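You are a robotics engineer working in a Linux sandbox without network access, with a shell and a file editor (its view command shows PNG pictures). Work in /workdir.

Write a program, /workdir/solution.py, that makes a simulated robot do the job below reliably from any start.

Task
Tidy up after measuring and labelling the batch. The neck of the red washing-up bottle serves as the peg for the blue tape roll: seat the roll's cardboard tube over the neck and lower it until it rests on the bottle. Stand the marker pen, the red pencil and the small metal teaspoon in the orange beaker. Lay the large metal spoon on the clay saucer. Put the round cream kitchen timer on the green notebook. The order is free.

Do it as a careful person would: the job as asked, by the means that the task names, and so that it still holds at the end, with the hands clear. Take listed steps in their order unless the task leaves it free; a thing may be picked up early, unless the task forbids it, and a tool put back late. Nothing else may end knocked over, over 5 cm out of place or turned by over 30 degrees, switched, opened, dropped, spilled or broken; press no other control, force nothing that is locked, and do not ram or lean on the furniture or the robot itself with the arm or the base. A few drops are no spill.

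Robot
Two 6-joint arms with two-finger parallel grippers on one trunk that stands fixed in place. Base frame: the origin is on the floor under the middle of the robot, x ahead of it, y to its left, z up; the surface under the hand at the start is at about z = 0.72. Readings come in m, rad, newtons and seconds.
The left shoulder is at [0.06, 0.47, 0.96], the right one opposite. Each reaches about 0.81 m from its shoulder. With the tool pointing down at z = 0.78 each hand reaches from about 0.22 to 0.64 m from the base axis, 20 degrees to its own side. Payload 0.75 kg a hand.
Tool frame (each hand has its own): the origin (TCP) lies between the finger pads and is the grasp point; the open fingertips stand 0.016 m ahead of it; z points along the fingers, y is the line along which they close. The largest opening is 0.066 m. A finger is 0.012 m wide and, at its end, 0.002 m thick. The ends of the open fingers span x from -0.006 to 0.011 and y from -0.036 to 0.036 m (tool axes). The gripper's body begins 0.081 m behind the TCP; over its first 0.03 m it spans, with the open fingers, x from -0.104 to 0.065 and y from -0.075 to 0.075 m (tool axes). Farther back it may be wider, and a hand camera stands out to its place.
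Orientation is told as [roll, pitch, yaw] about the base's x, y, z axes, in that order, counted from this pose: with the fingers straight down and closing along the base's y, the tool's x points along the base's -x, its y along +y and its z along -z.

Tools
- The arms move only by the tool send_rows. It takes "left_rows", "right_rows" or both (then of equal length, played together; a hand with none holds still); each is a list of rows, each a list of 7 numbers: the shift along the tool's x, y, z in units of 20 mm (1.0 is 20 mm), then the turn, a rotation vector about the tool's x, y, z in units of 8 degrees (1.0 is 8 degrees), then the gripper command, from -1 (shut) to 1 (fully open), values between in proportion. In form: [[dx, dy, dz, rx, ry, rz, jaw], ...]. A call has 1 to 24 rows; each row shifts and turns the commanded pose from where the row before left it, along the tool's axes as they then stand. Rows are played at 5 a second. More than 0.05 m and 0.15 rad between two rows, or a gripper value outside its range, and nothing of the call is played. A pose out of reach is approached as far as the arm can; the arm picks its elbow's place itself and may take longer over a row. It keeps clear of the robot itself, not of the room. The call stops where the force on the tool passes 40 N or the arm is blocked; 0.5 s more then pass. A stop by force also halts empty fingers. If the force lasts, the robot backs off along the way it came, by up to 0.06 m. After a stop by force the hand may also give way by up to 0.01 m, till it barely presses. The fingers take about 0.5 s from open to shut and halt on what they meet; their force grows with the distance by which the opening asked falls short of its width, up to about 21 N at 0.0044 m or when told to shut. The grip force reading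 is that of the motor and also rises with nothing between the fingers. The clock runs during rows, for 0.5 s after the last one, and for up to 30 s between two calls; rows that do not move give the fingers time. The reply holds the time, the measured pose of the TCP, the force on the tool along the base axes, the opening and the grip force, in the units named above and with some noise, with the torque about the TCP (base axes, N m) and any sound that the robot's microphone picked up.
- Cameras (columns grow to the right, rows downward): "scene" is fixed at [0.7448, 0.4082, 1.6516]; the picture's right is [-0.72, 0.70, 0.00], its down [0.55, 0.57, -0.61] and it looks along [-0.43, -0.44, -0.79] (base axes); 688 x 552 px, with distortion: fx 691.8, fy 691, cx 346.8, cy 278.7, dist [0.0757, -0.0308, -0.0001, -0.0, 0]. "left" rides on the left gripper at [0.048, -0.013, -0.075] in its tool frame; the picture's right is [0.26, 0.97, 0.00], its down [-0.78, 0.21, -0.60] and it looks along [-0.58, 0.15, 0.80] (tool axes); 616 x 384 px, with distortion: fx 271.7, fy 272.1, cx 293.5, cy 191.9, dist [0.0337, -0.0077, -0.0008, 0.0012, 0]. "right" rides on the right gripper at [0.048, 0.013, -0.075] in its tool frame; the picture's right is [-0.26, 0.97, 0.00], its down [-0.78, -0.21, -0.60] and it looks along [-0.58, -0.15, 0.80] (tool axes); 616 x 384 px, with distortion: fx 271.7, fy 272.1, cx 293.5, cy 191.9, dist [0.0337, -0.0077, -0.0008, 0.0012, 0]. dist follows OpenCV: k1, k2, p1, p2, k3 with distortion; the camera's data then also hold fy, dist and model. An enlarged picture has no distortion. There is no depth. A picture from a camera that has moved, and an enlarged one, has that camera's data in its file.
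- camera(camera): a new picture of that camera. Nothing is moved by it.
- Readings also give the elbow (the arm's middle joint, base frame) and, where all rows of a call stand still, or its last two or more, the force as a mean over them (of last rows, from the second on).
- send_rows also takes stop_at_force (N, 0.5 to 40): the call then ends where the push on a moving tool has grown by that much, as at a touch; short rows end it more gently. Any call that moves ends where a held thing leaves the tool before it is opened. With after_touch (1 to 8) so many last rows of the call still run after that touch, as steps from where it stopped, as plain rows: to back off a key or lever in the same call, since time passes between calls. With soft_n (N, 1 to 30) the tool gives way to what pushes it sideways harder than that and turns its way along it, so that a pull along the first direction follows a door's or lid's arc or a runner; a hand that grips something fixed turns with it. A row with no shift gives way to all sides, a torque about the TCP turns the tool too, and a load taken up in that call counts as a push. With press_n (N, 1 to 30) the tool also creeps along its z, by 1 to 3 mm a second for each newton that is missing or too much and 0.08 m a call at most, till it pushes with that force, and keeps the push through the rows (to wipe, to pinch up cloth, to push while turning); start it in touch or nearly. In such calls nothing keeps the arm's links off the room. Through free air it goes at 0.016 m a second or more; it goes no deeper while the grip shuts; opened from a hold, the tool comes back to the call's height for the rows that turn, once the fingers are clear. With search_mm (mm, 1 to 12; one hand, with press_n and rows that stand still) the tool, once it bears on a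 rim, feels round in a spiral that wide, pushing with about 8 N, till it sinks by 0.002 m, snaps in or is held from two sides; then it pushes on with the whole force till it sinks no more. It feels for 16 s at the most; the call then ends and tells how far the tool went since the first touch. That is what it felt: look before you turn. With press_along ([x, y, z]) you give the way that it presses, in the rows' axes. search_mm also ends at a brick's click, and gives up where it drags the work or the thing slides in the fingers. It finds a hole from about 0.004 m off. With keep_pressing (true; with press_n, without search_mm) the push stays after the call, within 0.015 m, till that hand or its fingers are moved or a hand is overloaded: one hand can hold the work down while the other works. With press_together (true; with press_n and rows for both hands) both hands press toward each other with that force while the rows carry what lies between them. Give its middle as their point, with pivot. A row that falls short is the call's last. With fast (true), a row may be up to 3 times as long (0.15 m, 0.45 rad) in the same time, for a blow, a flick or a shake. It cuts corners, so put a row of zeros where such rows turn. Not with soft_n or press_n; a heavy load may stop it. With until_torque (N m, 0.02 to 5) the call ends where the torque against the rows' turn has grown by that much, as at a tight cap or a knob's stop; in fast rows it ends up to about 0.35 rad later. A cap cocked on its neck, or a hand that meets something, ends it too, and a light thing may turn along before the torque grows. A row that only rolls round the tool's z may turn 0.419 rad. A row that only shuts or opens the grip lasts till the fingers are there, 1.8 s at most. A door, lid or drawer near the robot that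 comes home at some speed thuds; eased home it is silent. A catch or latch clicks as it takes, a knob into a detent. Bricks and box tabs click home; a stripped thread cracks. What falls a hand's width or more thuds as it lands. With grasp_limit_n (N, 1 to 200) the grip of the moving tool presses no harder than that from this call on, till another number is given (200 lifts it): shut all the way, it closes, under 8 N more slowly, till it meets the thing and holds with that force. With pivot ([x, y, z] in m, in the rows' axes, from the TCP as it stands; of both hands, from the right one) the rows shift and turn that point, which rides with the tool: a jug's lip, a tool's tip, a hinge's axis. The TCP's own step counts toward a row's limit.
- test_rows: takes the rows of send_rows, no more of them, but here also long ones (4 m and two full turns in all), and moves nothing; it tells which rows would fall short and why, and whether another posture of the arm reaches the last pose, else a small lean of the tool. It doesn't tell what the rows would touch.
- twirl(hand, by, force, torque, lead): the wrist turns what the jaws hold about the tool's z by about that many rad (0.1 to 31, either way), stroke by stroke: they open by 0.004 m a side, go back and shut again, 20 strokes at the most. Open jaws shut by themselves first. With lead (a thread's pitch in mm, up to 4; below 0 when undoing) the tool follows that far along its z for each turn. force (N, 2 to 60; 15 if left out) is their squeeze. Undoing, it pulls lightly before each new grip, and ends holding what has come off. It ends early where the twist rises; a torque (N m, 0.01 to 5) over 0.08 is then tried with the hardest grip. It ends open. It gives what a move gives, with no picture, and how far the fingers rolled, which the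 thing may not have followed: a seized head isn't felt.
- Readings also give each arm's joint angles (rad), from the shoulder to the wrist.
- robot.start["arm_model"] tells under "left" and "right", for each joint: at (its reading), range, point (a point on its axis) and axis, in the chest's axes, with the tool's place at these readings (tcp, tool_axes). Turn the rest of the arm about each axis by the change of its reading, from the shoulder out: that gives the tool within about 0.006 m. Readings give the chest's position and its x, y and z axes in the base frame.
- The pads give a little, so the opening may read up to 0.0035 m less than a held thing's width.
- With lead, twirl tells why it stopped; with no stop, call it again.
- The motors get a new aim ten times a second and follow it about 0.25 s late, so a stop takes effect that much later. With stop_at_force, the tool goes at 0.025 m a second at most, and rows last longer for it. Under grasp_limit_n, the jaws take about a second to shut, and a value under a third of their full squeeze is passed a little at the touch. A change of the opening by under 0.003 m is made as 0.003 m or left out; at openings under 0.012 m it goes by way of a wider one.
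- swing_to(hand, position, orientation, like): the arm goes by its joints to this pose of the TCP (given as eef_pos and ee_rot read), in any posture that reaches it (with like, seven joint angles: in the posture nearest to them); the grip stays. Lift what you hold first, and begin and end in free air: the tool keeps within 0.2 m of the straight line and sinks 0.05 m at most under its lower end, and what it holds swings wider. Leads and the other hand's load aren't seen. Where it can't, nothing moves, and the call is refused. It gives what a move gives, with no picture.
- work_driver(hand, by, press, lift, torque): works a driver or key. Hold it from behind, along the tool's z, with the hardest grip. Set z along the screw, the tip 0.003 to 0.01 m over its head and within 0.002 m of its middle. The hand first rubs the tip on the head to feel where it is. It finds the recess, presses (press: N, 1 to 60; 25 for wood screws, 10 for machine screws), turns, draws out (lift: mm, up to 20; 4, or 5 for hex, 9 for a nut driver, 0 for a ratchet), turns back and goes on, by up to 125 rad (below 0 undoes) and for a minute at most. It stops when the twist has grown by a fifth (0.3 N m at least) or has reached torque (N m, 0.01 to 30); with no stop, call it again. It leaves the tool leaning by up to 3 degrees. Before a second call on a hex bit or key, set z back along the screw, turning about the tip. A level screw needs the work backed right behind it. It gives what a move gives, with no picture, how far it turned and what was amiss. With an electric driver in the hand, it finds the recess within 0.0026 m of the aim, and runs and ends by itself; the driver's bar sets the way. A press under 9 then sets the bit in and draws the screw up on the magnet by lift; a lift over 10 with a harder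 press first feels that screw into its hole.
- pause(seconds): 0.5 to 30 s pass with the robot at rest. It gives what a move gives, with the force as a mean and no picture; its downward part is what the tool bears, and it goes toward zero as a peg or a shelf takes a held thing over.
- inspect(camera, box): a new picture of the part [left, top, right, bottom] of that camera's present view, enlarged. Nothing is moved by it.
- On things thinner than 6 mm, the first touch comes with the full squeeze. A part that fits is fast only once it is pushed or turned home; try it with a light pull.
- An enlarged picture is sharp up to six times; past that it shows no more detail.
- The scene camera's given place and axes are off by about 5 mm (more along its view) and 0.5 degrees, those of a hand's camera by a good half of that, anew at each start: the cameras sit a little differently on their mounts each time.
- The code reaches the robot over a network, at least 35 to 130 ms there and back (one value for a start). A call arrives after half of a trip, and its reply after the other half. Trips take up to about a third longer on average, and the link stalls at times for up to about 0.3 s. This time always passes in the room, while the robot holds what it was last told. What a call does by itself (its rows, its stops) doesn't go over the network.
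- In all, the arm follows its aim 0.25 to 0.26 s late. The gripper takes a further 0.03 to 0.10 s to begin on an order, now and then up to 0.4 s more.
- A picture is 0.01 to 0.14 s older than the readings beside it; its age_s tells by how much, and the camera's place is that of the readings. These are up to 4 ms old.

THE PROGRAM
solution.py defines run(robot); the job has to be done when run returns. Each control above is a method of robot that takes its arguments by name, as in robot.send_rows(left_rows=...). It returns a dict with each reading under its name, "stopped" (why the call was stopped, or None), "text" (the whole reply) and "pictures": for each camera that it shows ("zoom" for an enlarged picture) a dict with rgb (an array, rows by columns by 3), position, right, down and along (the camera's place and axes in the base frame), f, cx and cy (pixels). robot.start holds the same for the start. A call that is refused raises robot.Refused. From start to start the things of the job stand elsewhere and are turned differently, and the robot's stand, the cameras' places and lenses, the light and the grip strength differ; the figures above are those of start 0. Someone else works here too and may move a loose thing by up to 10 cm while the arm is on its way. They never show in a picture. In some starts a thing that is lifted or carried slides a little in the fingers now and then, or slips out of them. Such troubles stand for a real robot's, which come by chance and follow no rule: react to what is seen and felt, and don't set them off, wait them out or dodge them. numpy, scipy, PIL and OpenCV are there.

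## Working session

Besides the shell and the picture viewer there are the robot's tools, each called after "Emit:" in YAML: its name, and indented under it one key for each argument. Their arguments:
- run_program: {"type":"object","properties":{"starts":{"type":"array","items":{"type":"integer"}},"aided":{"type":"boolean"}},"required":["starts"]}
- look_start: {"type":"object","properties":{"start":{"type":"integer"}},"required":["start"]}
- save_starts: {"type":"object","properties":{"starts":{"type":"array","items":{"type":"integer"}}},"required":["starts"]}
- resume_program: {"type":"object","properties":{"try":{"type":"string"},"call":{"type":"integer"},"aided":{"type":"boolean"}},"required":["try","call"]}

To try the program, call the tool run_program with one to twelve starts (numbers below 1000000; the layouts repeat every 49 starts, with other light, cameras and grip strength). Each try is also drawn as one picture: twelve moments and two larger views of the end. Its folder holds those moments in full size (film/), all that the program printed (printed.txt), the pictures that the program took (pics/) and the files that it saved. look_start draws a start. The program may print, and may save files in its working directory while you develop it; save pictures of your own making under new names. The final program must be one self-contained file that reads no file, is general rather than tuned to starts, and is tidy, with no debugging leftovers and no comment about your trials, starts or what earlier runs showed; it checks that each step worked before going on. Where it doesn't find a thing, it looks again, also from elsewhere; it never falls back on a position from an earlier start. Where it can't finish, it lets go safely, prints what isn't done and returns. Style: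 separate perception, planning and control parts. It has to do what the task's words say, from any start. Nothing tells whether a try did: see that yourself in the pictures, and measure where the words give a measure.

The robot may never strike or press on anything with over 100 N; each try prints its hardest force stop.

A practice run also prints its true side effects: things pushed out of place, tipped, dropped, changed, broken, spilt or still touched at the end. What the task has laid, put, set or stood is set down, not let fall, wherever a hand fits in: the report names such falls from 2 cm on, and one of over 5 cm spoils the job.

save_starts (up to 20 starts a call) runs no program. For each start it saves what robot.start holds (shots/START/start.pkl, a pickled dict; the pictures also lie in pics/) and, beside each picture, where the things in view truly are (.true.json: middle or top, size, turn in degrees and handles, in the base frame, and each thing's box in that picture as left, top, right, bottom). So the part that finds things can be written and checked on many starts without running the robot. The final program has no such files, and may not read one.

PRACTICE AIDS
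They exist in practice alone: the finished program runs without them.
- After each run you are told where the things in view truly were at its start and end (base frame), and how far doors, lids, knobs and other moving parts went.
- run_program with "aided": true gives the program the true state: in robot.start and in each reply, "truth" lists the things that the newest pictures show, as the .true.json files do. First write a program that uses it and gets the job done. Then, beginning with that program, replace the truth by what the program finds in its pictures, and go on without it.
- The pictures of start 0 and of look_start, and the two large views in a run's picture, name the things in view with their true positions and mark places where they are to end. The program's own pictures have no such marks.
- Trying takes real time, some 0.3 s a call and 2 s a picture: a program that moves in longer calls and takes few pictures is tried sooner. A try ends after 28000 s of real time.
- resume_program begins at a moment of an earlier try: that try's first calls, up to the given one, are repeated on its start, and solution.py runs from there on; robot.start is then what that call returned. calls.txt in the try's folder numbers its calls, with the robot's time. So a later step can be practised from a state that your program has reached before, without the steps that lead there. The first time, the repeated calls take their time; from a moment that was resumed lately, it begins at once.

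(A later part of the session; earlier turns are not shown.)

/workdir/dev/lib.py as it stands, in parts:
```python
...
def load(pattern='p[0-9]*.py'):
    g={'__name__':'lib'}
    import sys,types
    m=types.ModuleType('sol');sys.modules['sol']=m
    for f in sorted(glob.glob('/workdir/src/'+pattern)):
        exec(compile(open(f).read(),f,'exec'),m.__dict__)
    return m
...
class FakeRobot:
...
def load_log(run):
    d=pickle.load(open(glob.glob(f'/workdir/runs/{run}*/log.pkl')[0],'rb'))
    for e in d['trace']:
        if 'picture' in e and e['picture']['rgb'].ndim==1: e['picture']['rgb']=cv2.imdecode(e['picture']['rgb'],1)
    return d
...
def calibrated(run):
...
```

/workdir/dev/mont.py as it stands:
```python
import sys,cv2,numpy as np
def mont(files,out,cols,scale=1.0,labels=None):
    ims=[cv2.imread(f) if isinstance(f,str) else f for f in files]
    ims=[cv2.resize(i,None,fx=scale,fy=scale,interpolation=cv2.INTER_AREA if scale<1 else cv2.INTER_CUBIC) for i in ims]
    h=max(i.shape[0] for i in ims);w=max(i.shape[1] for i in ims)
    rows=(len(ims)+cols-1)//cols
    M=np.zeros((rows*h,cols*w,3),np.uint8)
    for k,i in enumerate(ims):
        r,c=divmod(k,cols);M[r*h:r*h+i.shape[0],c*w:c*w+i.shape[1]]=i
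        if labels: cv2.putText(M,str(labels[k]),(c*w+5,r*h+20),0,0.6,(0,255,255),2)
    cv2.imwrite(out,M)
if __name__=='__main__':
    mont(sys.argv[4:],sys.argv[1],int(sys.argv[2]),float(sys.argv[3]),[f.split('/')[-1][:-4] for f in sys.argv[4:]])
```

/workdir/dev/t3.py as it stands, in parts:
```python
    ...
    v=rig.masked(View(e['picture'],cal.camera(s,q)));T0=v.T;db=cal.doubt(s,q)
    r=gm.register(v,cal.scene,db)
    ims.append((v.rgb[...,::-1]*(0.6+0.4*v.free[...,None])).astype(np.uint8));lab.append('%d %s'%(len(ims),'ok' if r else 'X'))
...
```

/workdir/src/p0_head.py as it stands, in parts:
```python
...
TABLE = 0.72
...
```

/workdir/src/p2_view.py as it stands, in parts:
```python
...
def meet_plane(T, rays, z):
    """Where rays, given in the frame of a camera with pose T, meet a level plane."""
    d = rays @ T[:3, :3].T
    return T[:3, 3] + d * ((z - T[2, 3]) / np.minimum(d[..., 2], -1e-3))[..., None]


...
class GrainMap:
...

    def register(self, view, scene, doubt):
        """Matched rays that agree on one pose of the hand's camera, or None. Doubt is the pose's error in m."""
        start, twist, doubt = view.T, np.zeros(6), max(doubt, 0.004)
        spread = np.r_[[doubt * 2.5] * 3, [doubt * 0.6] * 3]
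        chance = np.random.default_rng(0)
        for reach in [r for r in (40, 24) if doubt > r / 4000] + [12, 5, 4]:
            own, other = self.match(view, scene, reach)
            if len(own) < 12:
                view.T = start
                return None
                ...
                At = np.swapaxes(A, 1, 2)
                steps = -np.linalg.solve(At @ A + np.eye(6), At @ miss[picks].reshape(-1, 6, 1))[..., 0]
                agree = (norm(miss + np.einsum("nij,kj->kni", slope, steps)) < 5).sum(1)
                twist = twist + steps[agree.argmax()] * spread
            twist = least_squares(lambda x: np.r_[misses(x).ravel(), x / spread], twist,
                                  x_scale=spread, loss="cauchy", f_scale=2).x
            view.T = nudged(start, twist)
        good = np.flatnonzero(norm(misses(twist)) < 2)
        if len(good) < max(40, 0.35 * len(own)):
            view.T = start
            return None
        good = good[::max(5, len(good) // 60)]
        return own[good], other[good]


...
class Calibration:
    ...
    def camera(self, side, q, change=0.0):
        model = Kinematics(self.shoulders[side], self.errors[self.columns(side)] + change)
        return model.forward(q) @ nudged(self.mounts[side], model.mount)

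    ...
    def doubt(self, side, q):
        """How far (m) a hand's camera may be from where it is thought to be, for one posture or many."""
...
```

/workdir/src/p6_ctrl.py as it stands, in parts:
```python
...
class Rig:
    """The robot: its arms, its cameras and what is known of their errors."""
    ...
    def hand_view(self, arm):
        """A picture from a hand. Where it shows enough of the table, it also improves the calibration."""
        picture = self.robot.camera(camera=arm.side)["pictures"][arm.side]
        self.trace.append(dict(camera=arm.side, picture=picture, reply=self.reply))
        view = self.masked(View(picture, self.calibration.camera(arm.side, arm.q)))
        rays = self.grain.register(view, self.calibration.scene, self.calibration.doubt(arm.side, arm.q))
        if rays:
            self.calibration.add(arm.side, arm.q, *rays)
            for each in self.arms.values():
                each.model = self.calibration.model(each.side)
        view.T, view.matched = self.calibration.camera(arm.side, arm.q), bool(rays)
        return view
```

Emit:
run_program:
  starts: [10,11,12,13,14,15,16,17,18,19]
  aided: true

```text
start 10: the program ran to its end; ended at 257 s after 124 calls; force stops 0; side effects: none; picture: runs/010_start10/film.png
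truly, at the start (base frame, m): kitchen timer middle [0.505, -0.226, 0.737], turned -164.0 degrees; notebook middle [0.395, -0.409, 0.726], turned -91.0 degrees; spoon middle [0.243, 0.15, 0.729], turned 105.0 degrees; plant saucer middle [0.432, 0.208, 0.734], turned 88.0 degrees; marker pen middle [0.359, -0.058, 0.729], turned -5.0 degrees; orange beaker middle [0.616, -0.092, 0.778], turned -150.0 degrees; pencil middle [0.338, -0.123, 0.724], turned -164.0 degrees; teaspoon middle [0.345, -0.239, 0.727], turned -6.0 degrees; masking tape middle [0.384, 0.056, 0.732], turned -85.0 degrees; washing-up liquid middle [0.601, 0.129, 0.832], turned 7.0 degrees; dial middle [0.505, -0.226, 0.768], turned to 0.0 degrees (shut 0.0, open 355.0)
truly, at the end (base frame, m): kitchen timer middle [0.505, -0.226, 0.737], turned -164.0 degrees; notebook middle [0.395, -0.409, 0.726], turned -91.0 degrees; spoon middle [0.243, 0.15, 0.729], turned 105.0 degrees; plant saucer middle [0.432, 0.208, 0.734], turned 88.0 degrees; marker pen middle [0.359, -0.058, 0.729], turned -5.0 degrees; orange beaker middle [0.616, -0.092, 0.778], turned -150.0 degrees; pencil middle [0.306, -0.172, 0.724], turned -162.0 degrees; teaspoon middle [0.345, -0.239, 0.727], turned -6.0 degrees; masking tape middle [0.384, 0.056, 0.732], turned -85.0 degrees; washing-up liquid middle [0.601, 0.129, 0.832], turned 7.0 degrees
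truly, parts that move: dial turns from 0 (shut) to 355 (open) degrees: 0 at the start, 0 to 0 on the way, 0 at the end
left 2367 25.5/242 17.4/234 7.6/235 5.0/222 3.8/300 3.5/268 3.5/202 3.5/307
spoon plant  maskin washin marker pencil
no free way for the right arm [-0.18  0.43  1.85 -1.89 -1.52 -1.73]
no free way for the right arm [-0.18  0.43  1.85 -1.89 -1.52 -1.73]
no free way for the right arm [-0.18  0.43  1.85 -1.89 -1.52 -1.73]
right 2132 23.8/264 15.0/206 6.6/182 3.9/280 2.8/284
spoon maskin marker orange pencil teaspo kitche notebo

start 11: the program ran to its end; ended at 265 s after 139 calls; force stops 0; side effects: none; picture: runs/010_start11/film.png
truly, at the start (base frame, m): kitchen timer middle [0.542, -0.121, 0.737], turned 146.0 degrees; notebook middle [0.384, -0.361, 0.726], turned 103.0 degrees; spoon middle [0.239, 0.16, 0.729], turned 80.0 degrees; plant saucer middle [0.398, 0.338, 0.734], turned -176.0 degrees; marker pen middle [0.36, 0.044, 0.729], turned -157.0 degrees; orange beaker middle [0.509, 0.033, 0.778], turned -6.0 degrees; pencil middle [0.28, -0.026, 0.724], turned 5.0 degrees; teaspoon middle [0.308, -0.104, 0.727], turned 173.0 degrees; masking tape middle [0.385, 0.169, 0.732], turned -156.0 degrees; washing-up liquid middle [0.568, 0.19, 0.832], turned -119.0 degrees; dial middle [0.542, -0.121, 0.768], turned to 0.0 degrees (shut 0.0, open 355.0)
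truly, at the end (base frame, m): kitchen timer middle [0.542, -0.121, 0.737], turned 146.0 degrees; notebook middle [0.384, -0.361, 0.726], turned 103.0 degrees; spoon middle [0.252, 0.08, 0.729], turned 81.0 degrees; plant saucer middle [0.398, 0.338, 0.734], turned -176.0 degrees; marker pen middle [0.36, 0.044, 0.729], turned -157.0 degrees; orange beaker middle [0.509, 0.033, 0.778], turned -6.0 degrees; pencil middle [0.28, -0.026, 0.724], turned 5.0 degrees; teaspoon middle [0.308, -0.104, 0.727], turned 173.0 degrees; masking tape middle [0.385, 0.169, 0.732], turned -156.0 degrees; washing-up liquid middle [0.568, 0.19, 0.832], turned -119.0 degrees
truly, parts that move: dial turns from 0 (shut) to 355 (open) degrees: 0 at the start, 0 to 0 on the way, 0 at the end
left 1977 24.6/224 18.3/220 7.9/211 5.0/221 3.7/214 3.4/244 3.4/312 3.4/212
spoon plant X maskinX washin marker orange pencil teaspo
right 2045 24.1/279 14.9/204 7.1/178 3.6/200 3.2/273 2.8/289 2.7/240 3.0/244
spoonX maskin marker orange pencil teaspo kitche notebo

start 12: the program ran to its end; ended at 279 s after 126 calls; force stops 0; side effects: none; picture: runs/010_start12/film.png
truly, at the start (base frame, m): kitchen timer middle [0.488, -0.21, 0.737], turned -16.0 degrees; notebook middle [0.295, -0.28, 0.726], turned -135.0 degrees; spoon middle [0.239, 0.223, 0.729], turned 97.0 degrees; plant saucer middle [0.466, 0.349, 0.734], turned -89.0 degrees; marker pen middle [0.246, 0.02, 0.729], turned 103.0 degrees; orange beaker middle [0.62, 0.065, 0.778], turned -80.0 degrees; pencil middle [0.37, 0.075, 0.724], turned -153.0 degrees; teaspoon middle [0.473, -0.086, 0.727], turned -25.0 degrees; masking tape middle [0.391, 0.193, 0.732], turned 177.0 degrees; washing-up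 liquid middle [0.56, 0.197, 0.832], turned 0.0 degrees; dial middle [0.488, -0.21, 0.768], turned to 0.0 degrees (shut 0.0, open 355.0)
truly, at the end (base frame, m): kitchen timer middle [0.488, -0.21, 0.737], turned -16.0 degrees; notebook middle [0.295, -0.28, 0.726], turned -135.0 degrees; spoon middle [0.239, 0.223, 0.729], turned 97.0 degrees; plant saucer middle [0.466, 0.349, 0.734], turned -89.0 degrees; marker pen middle [0.246, 0.02, 0.729], turned 103.0 degrees; orange beaker middle [0.62, 0.065, 0.778], turned -80.0 degrees; pencil middle [0.37, 0.075, 0.724], turned -153.0 degrees; teaspoon middle [0.473, -0.086, 0.727], turned -25.0 degrees; masking tape middle [0.391, 0.193, 0.732], turned 177.0 degrees; washing-up liquid middle [0.56, 0.197, 0.832], turned 0.0 degrees
truly, parts that move: dial turns from 0 (shut) to 355 (open) degrees: 0 at the start, 0 to 0 on the way, 0 at the end
left 2052 25.1x/276 25.2/238 16.5/223 7.0/199 4.6/200 3.6/232 3.8/228 3.4/206
plant X maskin washin marker pencil teaspo
right 2165 23.8/263 15.1/210 6.4/185 3.6/208 2.7/308 2.4/247 2.2/271 2.0/304
maskin markerX pencil teaspo kitche notebo

start 13: the program ran to its end; ended at 275 s after 134 calls; force stops 0; side effects: none; picture: runs/010_start13/film.png
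truly, at the start (base frame, m): kitchen timer middle [0.544, -0.348, 0.737], turned 122.0 degrees; notebook middle [0.303, -0.459, 0.726], turned -46.0 degrees; spoon middle [0.236, 0.01, 0.729], turned 77.0 degrees; plant saucer middle [0.498, 0.244, 0.734], turned -90.0 degrees; marker pen middle [0.354, -0.029, 0.729], turned -132.0 degrees; orange beaker middle [0.574, -0.105, 0.778], turned 163.0 degrees; pencil middle [0.38, -0.12, 0.724], turned 0.0 degrees; teaspoon middle [0.41, -0.193, 0.727], turned -141.0 degrees; masking tape middle [0.37, 0.1, 0.732], turned -90.0 degrees; washing-up liquid middle [0.565, 0.024, 0.832], turned 108.0 degrees; dial middle [0.544, -0.348, 0.768], turned to 0.0 degrees (shut 0.0, open 355.0); white bottle cap middle [0.731, -0.307, 1.099], turned -46.0 degrees
truly, at the end (base frame, m): kitchen timer middle [0.544, -0.348, 0.737], turned 122.0 degrees; notebook middle [0.303, -0.459, 0.726], turned -46.0 degrees; spoon middle [0.236, 0.01, 0.729], turned 77.0 degrees; plant saucer middle [0.498, 0.244, 0.734], turned -90.0 degrees; marker pen middle [0.354, -0.029, 0.729], turned -132.0 degrees; orange beaker middle [0.574, -0.105, 0.778], turned 163.0 degrees; pencil middle [0.38, -0.12, 0.724], turned 0.0 degrees; teaspoon middle [0.41, -0.193, 0.727], turned -141.0 degrees; masking tape middle [0.37, 0.1, 0.732], turned -90.0 degrees; washing-up liquid middle [0.565, 0.024, 0.832], turned 108.0 degrees
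truly, parts that move: dial turns from 0 (shut) to 355 (open) degrees: 0 at the start, 0 to 0 on the way, 0 at the end
left 2410 24.4/252 17.0/281 6.5/315 5.0/220 3.5/346 3.0/225 3.0/228 2.9/192
spoon plant  maskin washin marker pencil teaspo
no free way for the right arm [ 1.26  0.78  1.24 -1.46  0.56 -2.33]
right 1994 24.1/324 16.4/212 8.1/187 4.1/234 3.3/321 2.9/282 2.8/225
spoonX maskin washin marker orange pencil teaspo kitche

start 14: the program ran to its end; ended at 271 s after 153 calls; force stops 0; side effects: none; picture: runs/010_start14/film.png
truly, at the start (base frame, m): kitchen timer middle [0.563, -0.207, 0.737], turned -158.0 degrees; notebook middle [0.331, -0.39, 0.726], turned 90.0 degrees; spoon middle [0.286, 0.108, 0.729], turned -87.0 degrees; plant saucer middle [0.514, 0.29, 0.734], turned 135.0 degrees; marker pen middle [0.385, -0.012, 0.729], turned -2.0 degrees; orange beaker middle [0.593, -0.001, 0.778], turned -5.0 degrees; pencil middle [0.365, -0.078, 0.724], turned 12.0 degrees; teaspoon middle [0.433, -0.162, 0.727], turned -29.0 degrees; masking tape middle [0.383, 0.105, 0.732], turned -177.0 degrees; washing-up liquid middle [0.527, 0.099, 0.832], turned 9.0 degrees; dial middle [0.563, -0.207, 0.768], turned to 0.0 degrees (shut 0.0, open 355.0); white bottle cap middle [0.781, -0.257, 1.099], turned -46.0 degrees
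truly, at the end (base frame, m): kitchen timer middle [0.563, -0.207, 0.737], turned -158.0 degrees; notebook middle [0.331, -0.39, 0.726], turned 90.0 degrees; spoon middle [0.286, 0.108, 0.729], turned -87.0 degrees; plant saucer middle [0.514, 0.29, 0.734], turned 135.0 degrees; marker pen middle [0.385, -0.012, 0.729], turned -2.0 degrees; orange beaker middle [0.593, -0.001, 0.778], turned -5.0 degrees; pencil middle [0.365, -0.078, 0.724], turned 12.0 degrees; teaspoon middle [0.433, -0.162, 0.727], turned -29.0 degrees; masking tape middle [0.383, 0.105, 0.732], turned -177.0 degrees; washing-up liquid middle [0.527, 0.099, 0.832], turned 9.0 degrees
truly, parts that move: dial turns from 0 (shut) to 355 (open) degrees: 0 at the start, 0 to 0 on the way, 0 at the end
left 1977 24.4/242 17.2/268 6.3/203 5.5/200 4.3/237 3.4/209 3.3/233 3.0/364
spoon plant  maskin washin marker pencil teaspo
right 2030 24.1/320 15.3/214 5.6/249 3.5x/216 3.5x/211 3.7x/189 3.4x/204 3.4x/246
spoonX maskinX washinX markerX orange pencil teaspo kitche noteboX

start 15: the program ran to its end; ended at 243 s after 121 calls; force stops 0; side effects: none; picture: runs/010_start15/film.png
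truly, at the start (base frame, m): kitchen timer middle [0.528, -0.287, 0.737], turned 101.0 degrees; notebook middle [0.309, -0.521, 0.726], turned -148.0 degrees; spoon middle [0.239, -0.075, 0.729], turned 92.0 degrees; plant saucer middle [0.53, 0.192, 0.734], turned -25.0 degrees; marker pen middle [0.373, -0.131, 0.729], turned 0.0 degrees; orange beaker middle [0.575, -0.122, 0.778], turned 68.0 degrees; pencil middle [0.369, -0.248, 0.724], turned -168.0 degrees; teaspoon middle [0.288, -0.309, 0.727], turned 1.0 degrees; masking tape middle [0.407, 0.021, 0.732], turned 177.0 degrees; washing-up liquid middle [0.621, 0.038, 0.832], turned 24.0 degrees; white bottle cap middle [0.731, -0.357, 1.099], turned -46.0 degrees; dial middle [0.528, -0.287, 0.768], turned to 0.0 degrees (shut 0.0, open 355.0); big vinegar bottle middle [0.731, -0.357, 0.913], turned -46.0 degrees
truly, at the end (base frame, m): kitchen timer middle [0.528, -0.287, 0.737], turned 101.0 degrees; notebook middle [0.309, -0.521, 0.726], turned -148.0 degrees; spoon middle [0.239, -0.075, 0.729], turned 92.0 degrees; plant saucer middle [0.53, 0.192, 0.734], turned -25.0 degrees; marker pen middle [0.373, -0.131, 0.729], turned 0.0 degrees; orange beaker middle [0.575, -0.122, 0.778], turned 68.0 degrees; pencil middle [0.369, -0.248, 0.724], turned -168.0 degrees; teaspoon middle [0.288, -0.309, 0.727], turned 1.0 degrees; masking tape middle [0.407, 0.021, 0.732], turned 177.0 degrees; washing-up liquid middle [0.621, 0.038, 0.832], turned 24.0 degrees
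truly, parts that move: dial turns from 0 (shut) to 355 (open) degrees: 0 at the start, 0 to 0 on the way, 0 at the end
left 2633 24.7/245 17.4/213 6.6/201 4.6/206 4.5/299 3.2/207 3.0/234 3.1/243
spoon plant  maskin washin marker
right 2391 23.9/266 14.7/245 8.1/247 3.6/227 2.7/214 2.6/202 2.4/241 2.4/200
spoon maskin marker orangeX pencil teaspo kitche notebo

start 16: the program ran to its end; ended at 396 s after 171 calls; force stops 0; side effects: none; picture: runs/010_start16/film.png
truly, at the start (base frame, m): kitchen timer middle [0.543, -0.255, 0.737], turned 96.0 degrees; notebook middle [0.392, -0.422, 0.726], turned 177.0 degrees; spoon middle [0.274, 0.183, 0.729], turned -94.0 degrees; plant saucer middle [0.516, 0.308, 0.734], turned 9.0 degrees; marker pen middle [0.424, 0.031, 0.729], turned 177.0 degrees; orange beaker middle [0.616, -0.053, 0.778], turned -60.0 degrees; pencil middle [0.382, -0.076, 0.724], turned 2.0 degrees; teaspoon middle [0.471, -0.141, 0.727], turned 18.0 degrees; masking tape middle [0.431, 0.116, 0.732], turned 89.0 degrees; washing-up liquid middle [0.667, 0.152, 0.832], turned 106.0 degrees; microfibre cloth middle [0.392, -0.952, 0.723], its own corners [[0.273, -0.841, 0.723], [0.28, -1.063, 0.723], [0.503, -1.058, 0.723], [0.497, -0.836, 0.724]], 100% lying open
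truly, at the end (base frame, m): kitchen timer middle [0.543, -0.255, 0.737], turned 96.0 degrees; notebook middle [0.392, -0.422, 0.726], turned 177.0 degrees; spoon middle [0.274, 0.183, 0.729], turned -94.0 degrees; plant saucer middle [0.516, 0.308, 0.734], turned 9.0 degrees; marker pen middle [0.424, 0.031, 0.729], turned 177.0 degrees; orange beaker middle [0.616, -0.053, 0.778], turned -60.0 degrees; pencil middle [0.382, -0.076, 0.724], turned 2.0 degrees; teaspoon middle [0.471, -0.141, 0.727], turned 18.0 degrees; masking tape middle [0.431, 0.116, 0.732], turned 89.0 degrees; washing-up liquid middle [0.667, 0.152, 0.832], turned 106.0 degrees
truly, parts that move: dial turns from 0 (shut) to 355 (open) degrees: 0 at the start, 0 to 0 on the way, 0 at the end
left 2688 25.3/300 17.3/275 7.4/261 5.1/314 3.8/282 3.6/202 3.5/218 3.6/255
spoon plant  maskin washin marker orange pencil teaspo
no free way for the right arm [ 1.27  0.8   1.25 -1.48  0.56 -2.32]
right 2198 23.8/323 16.0/215 7.4/197 3.8/203 2.9/210 2.4/201 2.3/318
spoon maskin marker orangeX pencil teaspo kitche notebo

start 17: the program ran to its end; ended at 277 s after 126 calls; force stops 0; side effects: none; picture: runs/010_start17/film.png
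truly, at the start (base frame, m): kitchen timer middle [0.443, -0.092, 0.737], turned 115.0 degrees; notebook middle [0.353, -0.319, 0.726], turned -38.0 degrees; spoon middle [0.261, 0.135, 0.729], turned -91.0 degrees; plant saucer middle [0.531, 0.34, 0.734], turned -10.0 degrees; marker pen middle [0.493, 0.068, 0.729], turned 167.0 degrees; orange beaker middle [0.638, 0.054, 0.778], turned -113.0 degrees; pencil middle [0.297, -0.005, 0.724], turned 16.0 degrees; teaspoon middle [0.283, -0.099, 0.727], turned 1.0 degrees; masking tape middle [0.358, 0.186, 0.732], turned 173.0 degrees; washing-up liquid middle [0.527, 0.184, 0.832], turned -27.0 degrees; dial middle [0.443, -0.092, 0.768], turned to 0.0 degrees (shut 0.0, open 355.0)
truly, at the end (base frame, m): kitchen timer middle [0.443, -0.092, 0.737], turned 115.0 degrees; notebook middle [0.353, -0.319, 0.726], turned -38.0 degrees; spoon middle [0.227, 0.211, 0.729], turned -88.0 degrees; plant saucer middle [0.531, 0.34, 0.734], turned -10.0 degrees; marker pen middle [0.493, 0.068, 0.729], turned 167.0 degrees; orange beaker middle [0.638, 0.054, 0.778], turned -113.0 degrees; pencil middle [0.297, -0.005, 0.724], turned 16.0 degrees; teaspoon middle [0.283, -0.099, 0.727], turned 1.0 degrees; masking tape middle [0.358, 0.186, 0.732], turned 173.0 degrees; washing-up liquid middle [0.527, 0.184, 0.832], turned -27.0 degrees
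truly, parts that move: dial turns from 0 (shut) to 355 (open) degrees: 0 at the start, 0 to 0 on the way, 0 at the end
left 1775 25.2/277 17.0/229 7.2/215 5.2/207 3.9/262 3.3/200 3.4/244 3.4/194
spoon plant X maskin washin marker pencil teaspo kitche
right 2083 24.1/227 16.3/213 7.9/228 3.2/210 2.8/197 2.3/251 2.2/229 2.4/223
spoonX maskin marker pencil teaspo kitche notebo

start 18: the program ran to its end; ended at 263 s after 124 calls; force stops 0; side effects: none; picture: runs/010_start18/film.png
truly, at the start (base frame, m): kitchen timer middle [0.539, -0.268, 0.737], turned -100.0 degrees; notebook middle [0.371, -0.407, 0.726], turned 81.0 degrees; spoon middle [0.236, 0.001, 0.729], turned -90.0 degrees; plant saucer middle [0.476, 0.208, 0.734], turned 89.0 degrees; marker pen middle [0.392, -0.049, 0.729], turned -175.0 degrees; orange beaker middle [0.657, -0.123, 0.778], turned 115.0 degrees; pencil middle [0.31, -0.132, 0.724], turned -172.0 degrees; teaspoon middle [0.45, -0.204, 0.727], turned -90.0 degrees; masking tape middle [0.419, 0.052, 0.732], turned 87.0 degrees; washing-up liquid middle [0.536, -0.03, 0.832], turned 167.0 degrees
truly, at the end (base frame, m): kitchen timer middle [0.539, -0.268, 0.737], turned -100.0 degrees; notebook middle [0.371, -0.407, 0.726], turned 81.0 degrees; spoon middle [0.236, 0.001, 0.729], turned -90.0 degrees; plant saucer middle [0.476, 0.208, 0.734], turned 89.0 degrees; marker pen middle [0.392, -0.049, 0.729], turned -175.0 degrees; orange beaker middle [0.657, -0.123, 0.778], turned 115.0 degrees; pencil middle [0.31, -0.132, 0.724], turned -172.0 degrees; teaspoon middle [0.45, -0.204, 0.727], turned -90.0 degrees; masking tape middle [0.419, 0.052, 0.732], turned 87.0 degrees; washing-up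 liquid middle [0.536, -0.03, 0.832], turned 167.0 degrees
truly, parts that move: dial turns from 0 (shut) to 355 (open) degrees: 0 at the start, 0 to 0 on the way, 0 at the end
left 2418 25.1/201 17.8/257 7.5/207 5.2/280 3.7x/212 3.8/244 3.4/327 3.6/281
spoon plant  maskin washin marker pencil
no free way for the right arm [ 1.28  0.97  1.02 -1.49  0.84 -1.78]
no free way for the right arm [ 1.28  0.97  1.02 -1.49  0.84 -1.78]
no free way for the right arm [ 1.28  0.97  1.02 -1.49  0.84 -1.78]
right 1814 23.8/290 16.9/199 5.9/238 3.4/262 2.7/208
spoon maskin washin marker pencil teaspo kitche noteboX

start 19: the program ran to its end; ended at 278 s after 135 calls; force stops 0; side effects: none; picture: runs/010_start19/film.png
truly, at the start (base frame, m): kitchen timer middle [0.452, -0.285, 0.737], turned -88.0 degrees; notebook middle [0.349, -0.46, 0.726], turned 71.0 degrees; spoon middle [0.238, 0.061, 0.729], turned -101.0 degrees; plant saucer middle [0.465, 0.257, 0.734], turned -8.0 degrees; marker pen middle [0.368, -0.028, 0.729], turned 41.0 degrees; orange beaker middle [0.637, -0.099, 0.778], turned 160.0 degrees; pencil middle [0.354, -0.121, 0.724], turned -169.0 degrees; teaspoon middle [0.265, -0.191, 0.727], turned 5.0 degrees; masking tape middle [0.37, 0.1, 0.732], turned -90.0 degrees; washing-up liquid middle [0.517, -0.01, 0.832], turned -45.0 degrees; dial middle [0.452, -0.285, 0.768], turned to 0.0 degrees (shut 0.0, open 355.0); white bottle cap middle [0.731, -0.307, 1.099], turned -46.0 degrees; big vinegar bottle middle [0.731, -0.307, 0.913], turned -46.0 degrees
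truly, at the end (base frame, m): kitchen timer middle [0.452, -0.285, 0.737], turned -88.0 degrees; notebook middle [0.349, -0.46, 0.726], turned 71.0 degrees; spoon middle [0.238, 0.061, 0.729], turned -101.0 degrees; plant saucer middle [0.465, 0.257, 0.734], turned -8.0 degrees; marker pen middle [0.368, -0.028, 0.729], turned 41.0 degrees; orange beaker middle [0.637, -0.099, 0.778], turned 160.0 degrees; pencil middle [0.354, -0.121, 0.724], turned -169.0 degrees; teaspoon middle [0.265, -0.191, 0.727], turned 5.0 degrees; masking tape middle [0.37, 0.1, 0.732], turned -90.0 degrees; washing-up liquid middle [0.517, -0.01, 0.832], turned -45.0 degrees; dial middle [0.452, -0.285, 0.768], turned to 0.0 degrees (shut 0.0, open 355.0)
truly, parts that move: dial turns from 0 (shut) to 355 (open) degrees: 0 at the start, 0 to 0 on the way, 0 at the end
left 2246 25.6/259 17.5/238 6.5/225 5.2/251 4.0/199 3.6/240 3.6/259 3.4/228
spoon plant  maskin washin marker pencil teaspo
right 2011 23.8/242 16.2/213 7.2/212 3.9/205 2.6/228 2.4/230 2.2/218 2.5/227
no free way for the right arm [0.96 0.62 1.53 0.02 0.75 0.18]
spoon maskin washin marker pencil teaspo kitche notebo
```

```bash
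cd /workdir/dev && python t3.py 010_start14 2>/dev/null | grep right | cut -c1-200; python t3.py 010_start12 2>/dev/null | head -3 | cut -c1-200; du -sh ../runs; df -h /workdir | tail -1
```

```text
16 right [ 0.349 -0.677  2.342  0.237  1.154  0.022] doubt 24.1 36 [-0.05   1.3    0.402] [ 10.313   2.912 -10.772] [-0.217  1.307 -0.22 ] [ 0.986  0.38  -8.939]
17 right [ 0.906  0.528  1.542 -1.557  0.744 -1.594] doubt 15.3 47 [ 0.179 -1.166 -0.991] [ 2.421 -6.147  8.122] [ 0.046 -1.364 -1.118] [-0.787 -8.047  7.576]
18 right [0.511 0.432 1.268 0.47  1.662 1.814] doubt 5.6 25 [-1.582  0.538 -0.082] [ 0.368  7.71  -7.851] [-0.619  0.344 -0.353] [-0.388 -0.767 -1.219]
19 right [1.051 0.603 1.086 0.492 1.077 0.502] doubt 3.6 fail [ 0.286 -0.369 -0.049] [11.395 -3.032  4.33 ] at final 18
20 right [ 1.006  0.474  1.203  0.041  0.932 -0.381] doubt 3.5 fail [ 0.004 -0.575 -0.183] [6.829 0.22  8.518] at final 95
21 right [ 1.361  0.39   1.307 -0.475  1.057  0.291] doubt 3.7 fail [-0.202 -0.177 -0.086] [6.831 0.717 8.249] at final 111
22 right [ 1.104  0.473  1.127 -0.114  1.336 -0.165] doubt 3.5 fail [-0.056 -0.248 -0.01 ] [7.423 1.747 6.741] at final 140
23 right [ 0.998  0.572  0.953 -0.059  1.465  0.104] doubt 3.4 fail [-0.009 -0.11   0.023] [8.709 0.184 6.405] at final 182
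24 right [ 1.205  1.016  0.742 -0.011  1.194 -0.567] doubt 3.8 fail [ 0.125 -0.473 -0.032] [8.532 6.324 7.596] at final 63
25 right [1.004 0.765 1.402 0.417 0.32  2.399] doubt 2.8 fail [ 0.707 -0.729 -0.166] [ 2.136 -5.73   5.206] at final 60
26 right [ 0.735  0.78   0.796  0.57   0.827 -1.229] doubt 3.6 fail [-0.013 -0.959 -0.672] [ 5.842 -1.533 10.093] at final 7
27 right [ 0.929  0.827  1.094  0.063  1.114 -0.82 ] doubt 3.4 fail [ 0.078 -0.492 -0.024] [7.209 4.65  7.628] at final 50
28 right [0.594 0.765 1.154 0.667 0.551 2.354] doubt 2.7 25 [ 0.862 -1.535 -0.556] [-5.278 -4.883  3.459] [ 0.448 -0.957 -0.367] [-1.892 -6.035  4.313]
29 right [ 0.976  0.518  1.76  -0.184  0.587  0.199] doubt 3.2 11 [-0.514  0.131  0.199] [7.597 5.441 7.364] [-0.145 -0.074  0.036] [6.114 2.334 7.12 ]
30 right [ 0.677  0.406  2.05   0.187  0.21  -0.296] doubt 2.4 21 [-0.339  0.289  0.111] [ 0.707 -0.287  2.176] [-0.212  0.13   0.014] [0.638 0.568 1.052]
31 right [ 0.679  0.49   1.867 -1.307  0.399 -1.398] doubt 2.1 42 [-0.087 -0.431  0.04 ] [-5.001  0.488 -2.085] [-0.028 -0.095  0.057] [-1.469  1.006 -1.408]
32 right [-0.246  0.564  2.013  0.595  1.188 -2.666] doubt 3.0 fail [-0.083 -0.095  0.003] [ 0.533 -0.045  0.006] at final 33
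1 left [-0.166 -0.317  2.187 -0.49   1.451  0.632] doubt 25.1 fail [-3.835  1.998  0.619] [-3.025  2.712  1.668] at final 231
2 left [-0.389 -0.332  2.205 -0.193  1.302  0.496] doubt 25.2 17 [-2.82   2.653  0.957] [-1.9   -9.808 -2.83 ] [-2.904  2.965  1.229] [-4.822  2.895  0.112]
3 left [-0.735  0.614  1.311  1.913 -0.386  1.491] doubt 16.4 41 [-0.018 -1.423  1.366] [14.899  3.734 15.495] [-0.246 -1.834  1.814] [11.032 13.128 10.65 ]
919M	../runs
/dev/vda        252G  2.4G   79G   3% /
```

```bash
cd /workdir/dev && cat t5.py; cat > t12.py <<'EOF'
from lib import *
for f in sorted(glob.glob('/workdir/runs/0[01][089]_*/log.pkl')):
    d=pickle.load(open(f,'rb'));cal=Rig(FakeRobot(d['start'])).calibration;cal.errors=d['errors']
    out=[]
    for side,q,own,other in d['sightings']:
        m=meet_plane(cal.camera(side,q),own,TABLE)-meet_plane(cal.scene,other,TABLE)
        r=np.sqrt((m**2).sum(1).mean())*1000
        out.append('%s%.1f'%(side[0] if r>1.2 else '',r)+('/%d'%len(own) if r>1.2 else ''))
    print(f[14:25],*out)
EOF
python t12.py
```

```text
from lib import *
import sys
for run in sys.argv[1:]:
    d=load_log(run);rig=Rig(FakeRobot(d['start']));cal=rig.calibration
    cal.sightings=d['sightings'];cal.errors=d['errors'];cal.improve()
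    R=[]
    for s,q,own,other in cal.sightings:
        T=cal.camera(s,q);h,J=cal.footprint(T,own);t,_=cal.footprint(cal.scene,other)
        P=np.diag(1/np.r_[[0.01]*3,[0.005]*3]**2)*0.0004**2
        C=np.linalg.inv(J.T@J+P);x=C@J.T@(t-h);tcp=cal.model(s).forward(q)[:3,3];C=C*0.0004**2
        r=np.r_[np.degrees(x[:3]),(x[3:]+np.cross(x[:3],tcp-T[:3,3]))*1000,np.std(t-h-J@x)*1000];R.append(r)
        if norm(r[:3])>0.4 or norm(r[3:6])>1.5: print('  ',s,q.round(2),r.round(2),'sd',np.degrees(np.sqrt(np.diag(C)[:3])).max().round(2),len(own))
    print(run,len(R),np.sqrt(np.mean(np.square(R),0)).round(2),'scene',(cal.errors[:6]*1000).round(1))
    for s in SIDES: print('      ',cal.errors[cal.columns(s)].round(4)*1000)
008_start5/ l2.0/28 0.8 l1.5/45 l2.3/41 0.6 1.0 0.8 l1.3/23 0.6 0.9 l1.6/53 1.0 l1.2/24 0.9 1.1 r1.5/72 r1.3/41 r1.3/56 r1.4/50 1.0 r1.4/34 r1.7/49 r1.2/35 1.2 0.9 0.9 0.9 r1.6/19 r1.3/18
008_start6/ l1.7/40 l1.2/11 l1.7/29 0.9 0.8 0.7 0.9 l1.4/11 0.9 0.8 1.1 0.6 0.9 0.8 0.8 1.0 0.7 0.7 0.8 0.9 1.1
009_start6/ 0.8 l1.3/32 1.1 0.8 0.8 l1.5/36 0.7 1.0 1.1 1.1 0.7 0.8 1.1 1.1 0.6 1.1 1.0 1.0 1.2 0.8 0.9 r1.4/40 0.8 1.1 0.8 r1.4/25 0.9 0.7 0.9 r1.6/9
009_start7/ 0.7 l1.3/39 0.8 l1.3/26 l2.1/34 0.6 l1.3/40 1.0 l1.3/24 1.0 0.9 0.6 0.6 l1.5/39 1.2 0.6 0.7 0.8 1.0 0.8 0.7 1.0 r1.7/29 0.7 0.9 0.7 0.7
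009_start8/ l1.3/24 l1.3/27 l3.1/38 l1.7/30 l2.7/16 1.0 l1.3/62 1.2 l1.8/9 1.1 l1.2/13 l1.8/33 0.9 l1.4/27 1.0 0.6 l1.6/46 r1.3/37 r2.3/27 0.9 0.8 r3.3/25 r1.7/67 1.0 r1.2/29 r1.7/38 r1.7/25 r1.5/41 1.1 r1.6/54 0.7
009_start9/ 0.7 l1.4/22 l1.9/57 1.2 0.6 0.6 0.8 l1.3/55 0.6 0.8 l1.8/32 0.5 l1.3/18 0.8 1.2 r1.2/36 0.8 0.9 0.9 1.0 0.9 r1.3/35 1.0 0.9 0.7 0.8 1.0 1.1
010_start10 1.1 l2.5/17 l1.3/27 0.9 0.7 l1.9/35 0.6 0.7 0.7 0.9 l1.3/36 1.1 0.7 l1.7/55 r1.2/22 r1.5/18 r3.0/63 0.8 r1.3/33 r1.4/14 0.6 r1.3/22 1.0 0.7 r1.4/21 r2.0/35 r2.1/24
010_start11 1.2 l1.2/28 l1.9/31 1.1 1.0 0.9 0.8 1.0 l1.3/9 1.1 0.8 1.0 1.1 1.1 1.0 r1.7/37 0.7 0.8 r1.3/40 r2.0/31 1.0 r1.3/40 0.9 0.8 1.0 0.7 r1.2/28 0.6 r1.9/60
010_start12 0.9 1.2 1.0 1.0 1.0 0.9 l2.7/30 l1.3/14 0.9 0.8 0.8 l2.0/29 r1.3/30 0.8 1.1 0.9 r2.5/39 0.9 r1.8/37 r1.5/26 0.5 1.1 0.4 0.8 r1.5/59
010_start13 1.0 l1.5/25 1.1 l1.2/33 l1.4/24 l3.7/39 0.9 l2.3/31 l2.5/13 l2.6/69 l1.4/9 l2.0/40 l1.4/34 0.7 l2.8/64 r1.5/22 r1.4/25 1.1 r3.0/14 0.6 r1.7/19 0.9 r2.0/12 r10.0/19 r2.6/12 r2.0/26 r1.5/19 r2.5/54 r1.6/24
010_start14 1.0 l1.5/40 l6.0/28 0.8 0.9 l2.0/26 0.8 1.0 0.8 l1.3/31 0.7 l1.5/25 0.7 0.9 l3.1/45 r1.4/39 r2.0/49 r2.1/26 1.0 0.8 1.0 r1.5/43
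010_start15 l1.3/23 l1.7/26 0.9 l1.3/36 0.9 0.6 0.8 1.0 l1.2/28 0.7 0.9 l1.9/27 1.0 1.1 1.1 r1.3/37 0.8 r1.2/32 1.0 r1.2/34 0.5 0.7 r1.3/22 0.9 0.6 r1.2/69 0.6 0.9
010_start16 1.2 l2.1/28 0.9 l1.5/21 1.2 0.9 l2.0/29 0.9 0.7 1.0 l1.3/26 l1.5/21 0.7 l2.3/15 1.1 l1.6/41 1.2 r1.7/36 0.8 r1.9/47 r1.7/39 r1.4/37 r1.9/32 1.0 1.0 1.2 0.6 1.2 1.0 0.8
010_start17 l1.7/10 1.0 l1.5/41 1.1 l1.2/37 1.2 0.7 l2.0/19 l1.3/10 l1.2/16 1.0 l1.3/20 l1.3/17 l1.3/28 0.9 r1.3/24 0.8 0.7 0.7 0.7 0.6 r1.6/18 1.0 1.2 1.0 r1.9/26 0.6 0.6 r1.2/46
010_start18 1.2 0.9 l1.3/45 l1.7/15 0.9 0.7 1.0 l1.9/19 0.8 1.1 1.0 l1.4/47 0.9 r1.2/24 r1.6/29 r1.3/35 r1.3/29 r2.2/28 0.7 1.2 0.9 0.7 0.8 1.1 1.2
010_start19 0.7 0.9 l2.6/48 1.0 0.9 0.8 l1.2/33 0.6 0.7 1.1 0.7 1.2 0.9 0.7 0.6 1.0 0.7 r1.3/35 r1.3/38 r1.8/32 r1.2/27 r1.3/25 r1.6/29 1.0 1.1 0.7 0.9 r1.6/51 1.1 r1.3/33 0.7
```

```bash
cd /workdir/dev && sed -i 's/    r=gm.register(v,cal.scene,db)/    r=gm.register(v,cal.scene,db) or gm.register(v,cal.scene,max(0.015,2*db))/' t3.py && python t3.py 010_start14 2>/dev/null | grep -v left | cut -c1-200; python t3.py 010_start13 2>/dev/null | cut -c1-200
```

```text
16 right [ 0.349 -0.677  2.342  0.237  1.154  0.022] doubt 24.1 35 [-0.069  1.291  0.4  ] [ 10.43    3.831 -10.879] [-0.217  1.307 -0.22 ] [ 0.986  0.38  -8.939]
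17 right [ 0.906  0.528  1.542 -1.557  0.744 -1.594] doubt 15.3 46 [ 0.167 -1.18  -0.97 ] [ 2.356 -5.675  7.614] [ 0.031 -1.344 -1.09 ] [-0.666 -8.088  7.386]
18 right [0.511 0.432 1.268 0.47  1.662 1.814] doubt 5.6 25 [-1.495  0.568 -0.086] [ 1.117  8.187 -7.353] [-0.565  0.328 -0.378] [-0.091 -0.756 -0.672]
19 right [1.051 0.603 1.086 0.492 1.077 0.502] doubt 3.6 37 [ 0.896 -0.466  0.156] [11.331 -0.17   8.216] [ 0.372 -0.49  -0.114] [11.226 -3.062  4.462]
20 right [ 1.006  0.474  1.203  0.041  0.932 -0.381] doubt 2.3 31 [-0.486  0.013  0.158] [ 2.782 -0.156  4.036] [-0.414 -0.143 -0.241] [-0.543 -0.282 -0.626]
21 right [ 1.361  0.39   1.307 -0.475  1.057  0.291] doubt 2.3 32 [-0.094  0.249  0.173] [ 1.056 -1.344  0.384] [-0.187  0.013 -0.068] [-1.589 -1.355 -3.737]
22 right [ 1.104  0.473  1.127 -0.114  1.336 -0.165] doubt 2.0 28 [ 0.067 -0.073 -0.106] [-0.279 -0.786 -2.372] [-0.25  -0.202 -0.261] [-1.928 -0.628 -3.426]
23 right [ 0.998  0.572  0.953 -0.059  1.465  0.104] doubt 1.9 28 [ 0.22  -0.142 -0.046] [-0.529 -1.5   -2.222] [-0.296 -0.124 -0.23 ] [-1.68   0.131 -2.555]
24 right [ 1.205  1.016  0.742 -0.011  1.194 -0.567] doubt 1.8 44 [-0.315  0.105  0.073] [0.335 0.023 0.531] [-0.456 -0.186 -0.256] [-0.988 -1.156 -2.743]
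25 right [1.004 0.765 1.402 0.417 0.32  2.399] doubt 1.9 9 [ 1.607 -5.375 -0.887] [-17.922 -10.203   4.709] [-0.009 -0.148 -0.325] [-0.318 -2.256 -1.354]
26 right [ 0.735  0.78   0.796  0.57   0.827 -1.229] doubt 2.0 19 [ 1.209  0.049 -0.142] [ 1.272 -4.642 -4.837] [ 0.002 -0.005 -0.384] [-1.721 -0.032 -1.511]
27 right [ 0.929  0.827  1.094  0.063  1.114 -0.82 ] doubt 1.7 16 [-0.395  0.023  0.218] [1.915 0.825 1.458] [-0.356 -0.131 -0.265] [-1.132 -0.867 -0.981]
28 right [0.594 0.765 1.154 0.667 0.551 2.354] doubt 1.9 24 [ 0.405 -0.495 -0.331] [-3.716 -1.839 -2.231] [-0.003  0.099 -0.214] [-0.778 -1.305 -1.215]
29 right [ 0.976  0.518  1.76  -0.184  0.587  0.199] doubt 1.8 10 [-0.752  0.115 -0.073] [ 1.349  1.081 -0.057] [-0.281 -0.126 -0.323] [-1.606 -0.704 -0.195]
30 right [ 0.677  0.406  2.05   0.187  0.21  -0.296] doubt 2.0 21 [-0.246  0.103 -0.046] [0.797 0.571 1.607] [-0.15  -0.122 -0.326] [-1.631 -0.302  0.666]
31 right [ 0.679  0.49   1.867 -1.307  0.399 -1.398] doubt 1.9 42 [-0.086 -0.391  0.015] [-2.622  0.704 -1.041] [-0.009  0.007 -0.162] [-1.029 -1.195  0.367]
32 right [-0.246  0.564  2.013  0.595  1.188 -2.666] doubt 2.7 fail [ 0.241  0.361 -0.202] [ 0.695 -1.571  0.637] at final 33
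[-1.035 -9.762 -4.813  7.81  -3.812 -1.735]
[  7.5   5.4 -16.1 -57.4 -44.2 -19.1  -6.9   0.4   1.2   4.5   2.6  -0.4  -1.   -0.8   5.9   1.4  -5.8   6.2   3.6   0.   -1.   -2.6   0.8]
[-7.8 -2.2  9.4 -3.  15.1 -1.7  3.   1.5 -2.   3.8  0.4 -2.5 -2.   0.2 -1.5  1.9 -5.4 -6.9  6.  -0.  -2.8 -0.7  4.3]
1 left [-0.162 -0.32   2.185 -0.492  1.458  0.632] doubt 24.4 27 [-1.254 -1.069  1.448] [-1.973  3.873 -0.463] [-1.36  -1.075  1.108] [-7.732 -1.837  0.898]
2 left [-1.01   0.776  0.993  1.103  0.398  2.794] doubt 17.0 25 [ 0.748 -0.27  -0.002] [ 1.612 -0.21  -5.22 ] [ 0.217  0.204 -0.608] [-6.437 -2.974 -0.267]
3 left [-0.354  0.588  1.373  1.629 -0.982  1.376] doubt 6.7 38 [-0.391 -0.022 -0.127] [ 0.999  1.015 -1.157] [-0.257  0.139 -0.675] [-4.787 -4.49   2.064]
4 left [-1.329 -0.04   2.373  1.54   0.721  1.845] doubt 5.1 34 [-0.389  0.599  0.141] [5.975 2.955 2.895] [-0.191  0.548 -0.284] [-4.902 -1.821  5.154]
5 left [-1.557  0.828  1.037  1.408  1.403  1.876] doubt 3.6 23 [-0.483  0.034  0.02 ] [2.295 0.9   0.221] [ 0.003  0.078 -0.397] [-9.762 -1.246  2.353]
6 left [-1.51   0.799  0.947  1.107  1.267  0.628] doubt 3.0 37 [-0.497 -0.224 -0.045] [ 1.032  3.281 -4.048] [ 0.189 -0.104 -0.506] [-9.654  0.625 -0.405]
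7 left [-1.234  0.65   1.051  0.004  1.122 -1.856] doubt 3.0 40 [0.471 0.096 0.132] [ 2.436 -5.57   2.91 ] [ 0.229 -0.111 -0.48 ] [-7.931 -1.503  1.799]
8 left [-1.375  0.765  0.995  0.688  1.067 -2.846] doubt 3.0 31 [ 0.294 -0.319 -0.065] [-0.433 -2.364  0.029] [ 0.052 -0.082 -0.578] [-8.683 -1.84   0.919]
9 left [-0.853  0.692  1.656 -0.887  0.997 -1.425] doubt 2.6 12 [ 2.094 -4.621  0.013] [-12.888  -8.698   2.39 ] [-0.27  -0.209 -0.36 ] [-7.125 -2.603  0.973]
10 left [-0.495  0.562  1.6    0.04   0.868 -0.463] doubt 2.0 69 [-0.349  0.489 -0.535] [1.623 4.877 1.472] [-0.062  0.11  -0.503] [-3.727 -3.761  1.209]
11 left [-0.673  0.436  2.098 -1.325  0.43  -0.704] doubt 2.0 9 [0.741 0.005 0.395] [-0.696 -2.298  0.348] [-0.045  0.021 -0.487] [-5.999 -4.168  0.77 ]
12 left [-0.762  0.666  0.855  0.096  1.069 -0.816] doubt 2.3 40 [ 0.113  0.272 -0.376] [0.527 1.166 3.62 ] [-0.04  -0.002 -0.511] [-6.381 -5.892  2.793]
13 left [-1.029  0.636  1.621 -0.106  0.421 -0.06 ] doubt 2.2 33 [-0.333 -0.11  -0.002] [-0.203 -0.933  0.121] [-0.162 -0.054 -0.466] [-7.066 -5.451  1.224]
14 left [-1.021  0.939  1.066 -0.251  0.691  0.904] doubt 2.3 43 [-0.142 -0.015  0.008] [-0.33   0.346  0.842] [-0.144 -0.023 -0.478] [-7.591 -5.832  1.224]
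15 left [-0.999  1.116  0.85  -0.593  0.524  0.737] doubt 2.4 64 [-0.195 -0.01   0.011] [-0.021  1.063  1.408] [-0.108 -0.007 -0.476] [-7.936 -6.157  0.928]
16 right [ 0.343 -0.679  2.346  0.242  1.155  0.013] doubt 24.1 23 [ 2.905  4.138 -3.772] [ 5.464 14.692  4.518] [ 2.98   4.202 -4.275] [-4.087  6.744  5.558]
17 right [ 1.265  0.778  1.242 -1.457  0.561 -2.326] doubt 16.3 23 [-0.724 -0.607 -2.013] [11.149 -2.797 13.165] [-0.515 -0.821 -1.886] [ 9.171 -9.123 11.481]
18 right [-0.187  0.429  1.847  1.255  1.522  1.406] doubt 7.9 18 [0.18  0.53  0.146] [10.298 -2.534 -2.447] [ 0.331  0.374 -0.189] [ 4.338 -5.728 -1.515]
19 right [ 0.105  0.085  1.801  0.398  1.051 -1.318] doubt 4.0 14 [-0.095 -0.57   0.018] [-0.399 -3.203 -2.998] [-0.212 -0.124 -0.133] [-0.48  -4.441 -1.935]
20 right [ 0.302  0.086  1.732 -0.005  1.3   -1.165] doubt 3.3 13 [ 0.134  0.304 -0.039] [ 2.558 -1.52  -1.459] [-0.167  0.161 -0.142] [-0.314 -1.381 -0.041]
21 right [ 0.376 -0.095  1.903  0.243  1.265 -1.129] doubt 2.9 18 [0.296 0.017 0.058] [-0.613 -2.724 -2.563] [-0.169  0.023 -0.137] [-1.512 -0.835 -0.25 ]
22 right [ 0.52  -0.155  2.08   0.015  1.115 -1.506] doubt 2.7 23 [-0.053 -0.147 -0.022] [ 0.374 -1.354 -0.267] [-0.327 -0.248 -0.218] [-2.357  0.229  0.759]
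23 right [ 1.052  0.555  1.765  0.596  0.598 -1.795] doubt 2.5 fail [-0.364 -0.292 -0.165] [-0.707 -0.689  1.508] at final 42
24 right [ 1.161  0.73   1.579 -1.038  0.14   0.779] doubt 2.4 13 [-1.452  1.063  0.201] [3.055 0.138 4.753] [-0.324  0.004 -0.14 ] [ 0.53  -0.901  1.49 ]
25 right [ 0.855  0.551  1.246 -0.361  0.467  0.413] doubt 2.2 19 [0.127 1.019 0.034] [ 2.343 -2.701  1.19 ] [-0.057  0.073 -0.023] [ 0.    -1.091  0.832]
26 right [ 1.085  0.487  2.048 -1.913  0.117  2.409] doubt 2.1 13 [-0.596 -0.592 -0.482] [ 3.888 -0.426 -2.088] [-0.25   0.008  0.052] [ 1.749 -1.24   1.07 ]
27 right [ 0.671  0.82   0.844 -0.133  1.169 -2.602] doubt 2.2 26 [ 0.079 -0.585 -0.443] [-1.959 -3.881 -0.259] [-0.129 -0.411 -0.084] [-0.712 -0.611 -0.159]
28 right [ 0.783  0.412  2.119  0.745  0.134 -1.907] doubt 2.2 21 [-0.316 -0.286 -0.106] [0.609 1.638 1.898] [-0.153 -0.212  0.   ] [0.513 1.007 0.908]
29 right [ 1.033  0.443  2.253 -1.709  0.529  2.599] doubt 2.1 54 [-0.085 -0.25   0.105] [ 2.104 -1.855  0.365] [-0.2   -0.15   0.093] [ 0.877 -0.887 -0.001]
30 right [ 0.333  0.293  2.174 -1.544  0.081 -1.753] doubt 2.4 26 [-0.149  0.666  0.361] [-0.079  2.042 -2.26 ] [-0.086  0.087  0.146] [-1.164  0.614 -1.176]
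[ -2.317   2.252 -10.168   1.393  -3.557   3.875]
[  6.8   3.1  -7.  -24.  -24.9   7.   -5.8  -0.1   0.6  -1.3   2.1   0.7  -2.4  -0.4   6.1   2.3  -0.5  -0.1  -0.1   0.1   2.9  -1.9   0.3]
[-22.5   7.4   2.3  53.4  41.6  60.    5.1   1.9   0.7   5.3  -3.4  -4.2  -1.4  -2.4  -1.7   1.5  -2.3   0.6  -5.4   0.4   4.    2.4  -4.9]
```

```bash
cd /workdir && python - <<'EOF'
p='src/p2_view.py';s=open(p).read()
s=s.replace('''    def register(self, view, scene, doubt):
        """Matched rays that agree on one pose of the hand's camera, or None. Doubt is the pose's error in m."""''','''    def register(self, view, scene, doubt, least):
        """Matched rays, if the least number agree on one pose of the hand's camera. Doubt is its error in m."""''')
s=s.replace("if len(good) < max(40, 0.35 * len(own)):","if len(good) < max(least, 0.35 * len(own)):")
open(p,'w').write(s)
p='src/p6_ctrl.py';s=open(p).read()
s=s.replace('''        rays = self.grain.register(view, self.calibration.scene, self.calibration.doubt(arm.side, arm.q))
''','''        scene, doubt = self.calibration.scene, self.calibration.doubt(arm.side, arm.q)
        rays = self.grain.register(view, scene, doubt, 55) or self.grain.register(view, scene, 0.01 + 1.5 * doubt, 90)
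''')
open(p,'w').write(s)
EOF
cd dev && cat >> lib.py <<'EOF'
RUNS={0:'006_start0',1:'007_start1',2:'007_start2',3:'007_start3',4:'007_start4',5:'008_start5',**{k:'009_start%d'%k for k in range(6,10)},**{k:'010_start%d'%k for k in range(10,20)}}
def truths(d):
    """truth by name at start, and latest at each entry"""
    return {t['name']:t for t in d['start']['truth']}
EOF
cat > t13.py <<'EOF'
from lib import *
ims=[]
for k in (7,11,13,15,16,18):
    d,rig,views=calibrated(RUNS[k]+'/');v=views[0];print(v.size);ims.append(v.rgb[...,::-1])
mont(ims,'m.png',2,0.5)
EOF
sed -i "s#runs/{run}\*/log.pkl#runs/{run.rstrip(\"/\")}/log.pkl#" lib.py; python t13.py
```

```text
[2044 1076]
[1802 1488]
[1671 1482]
[2044 1279]
[1555 1126]
[2042 1059]
```

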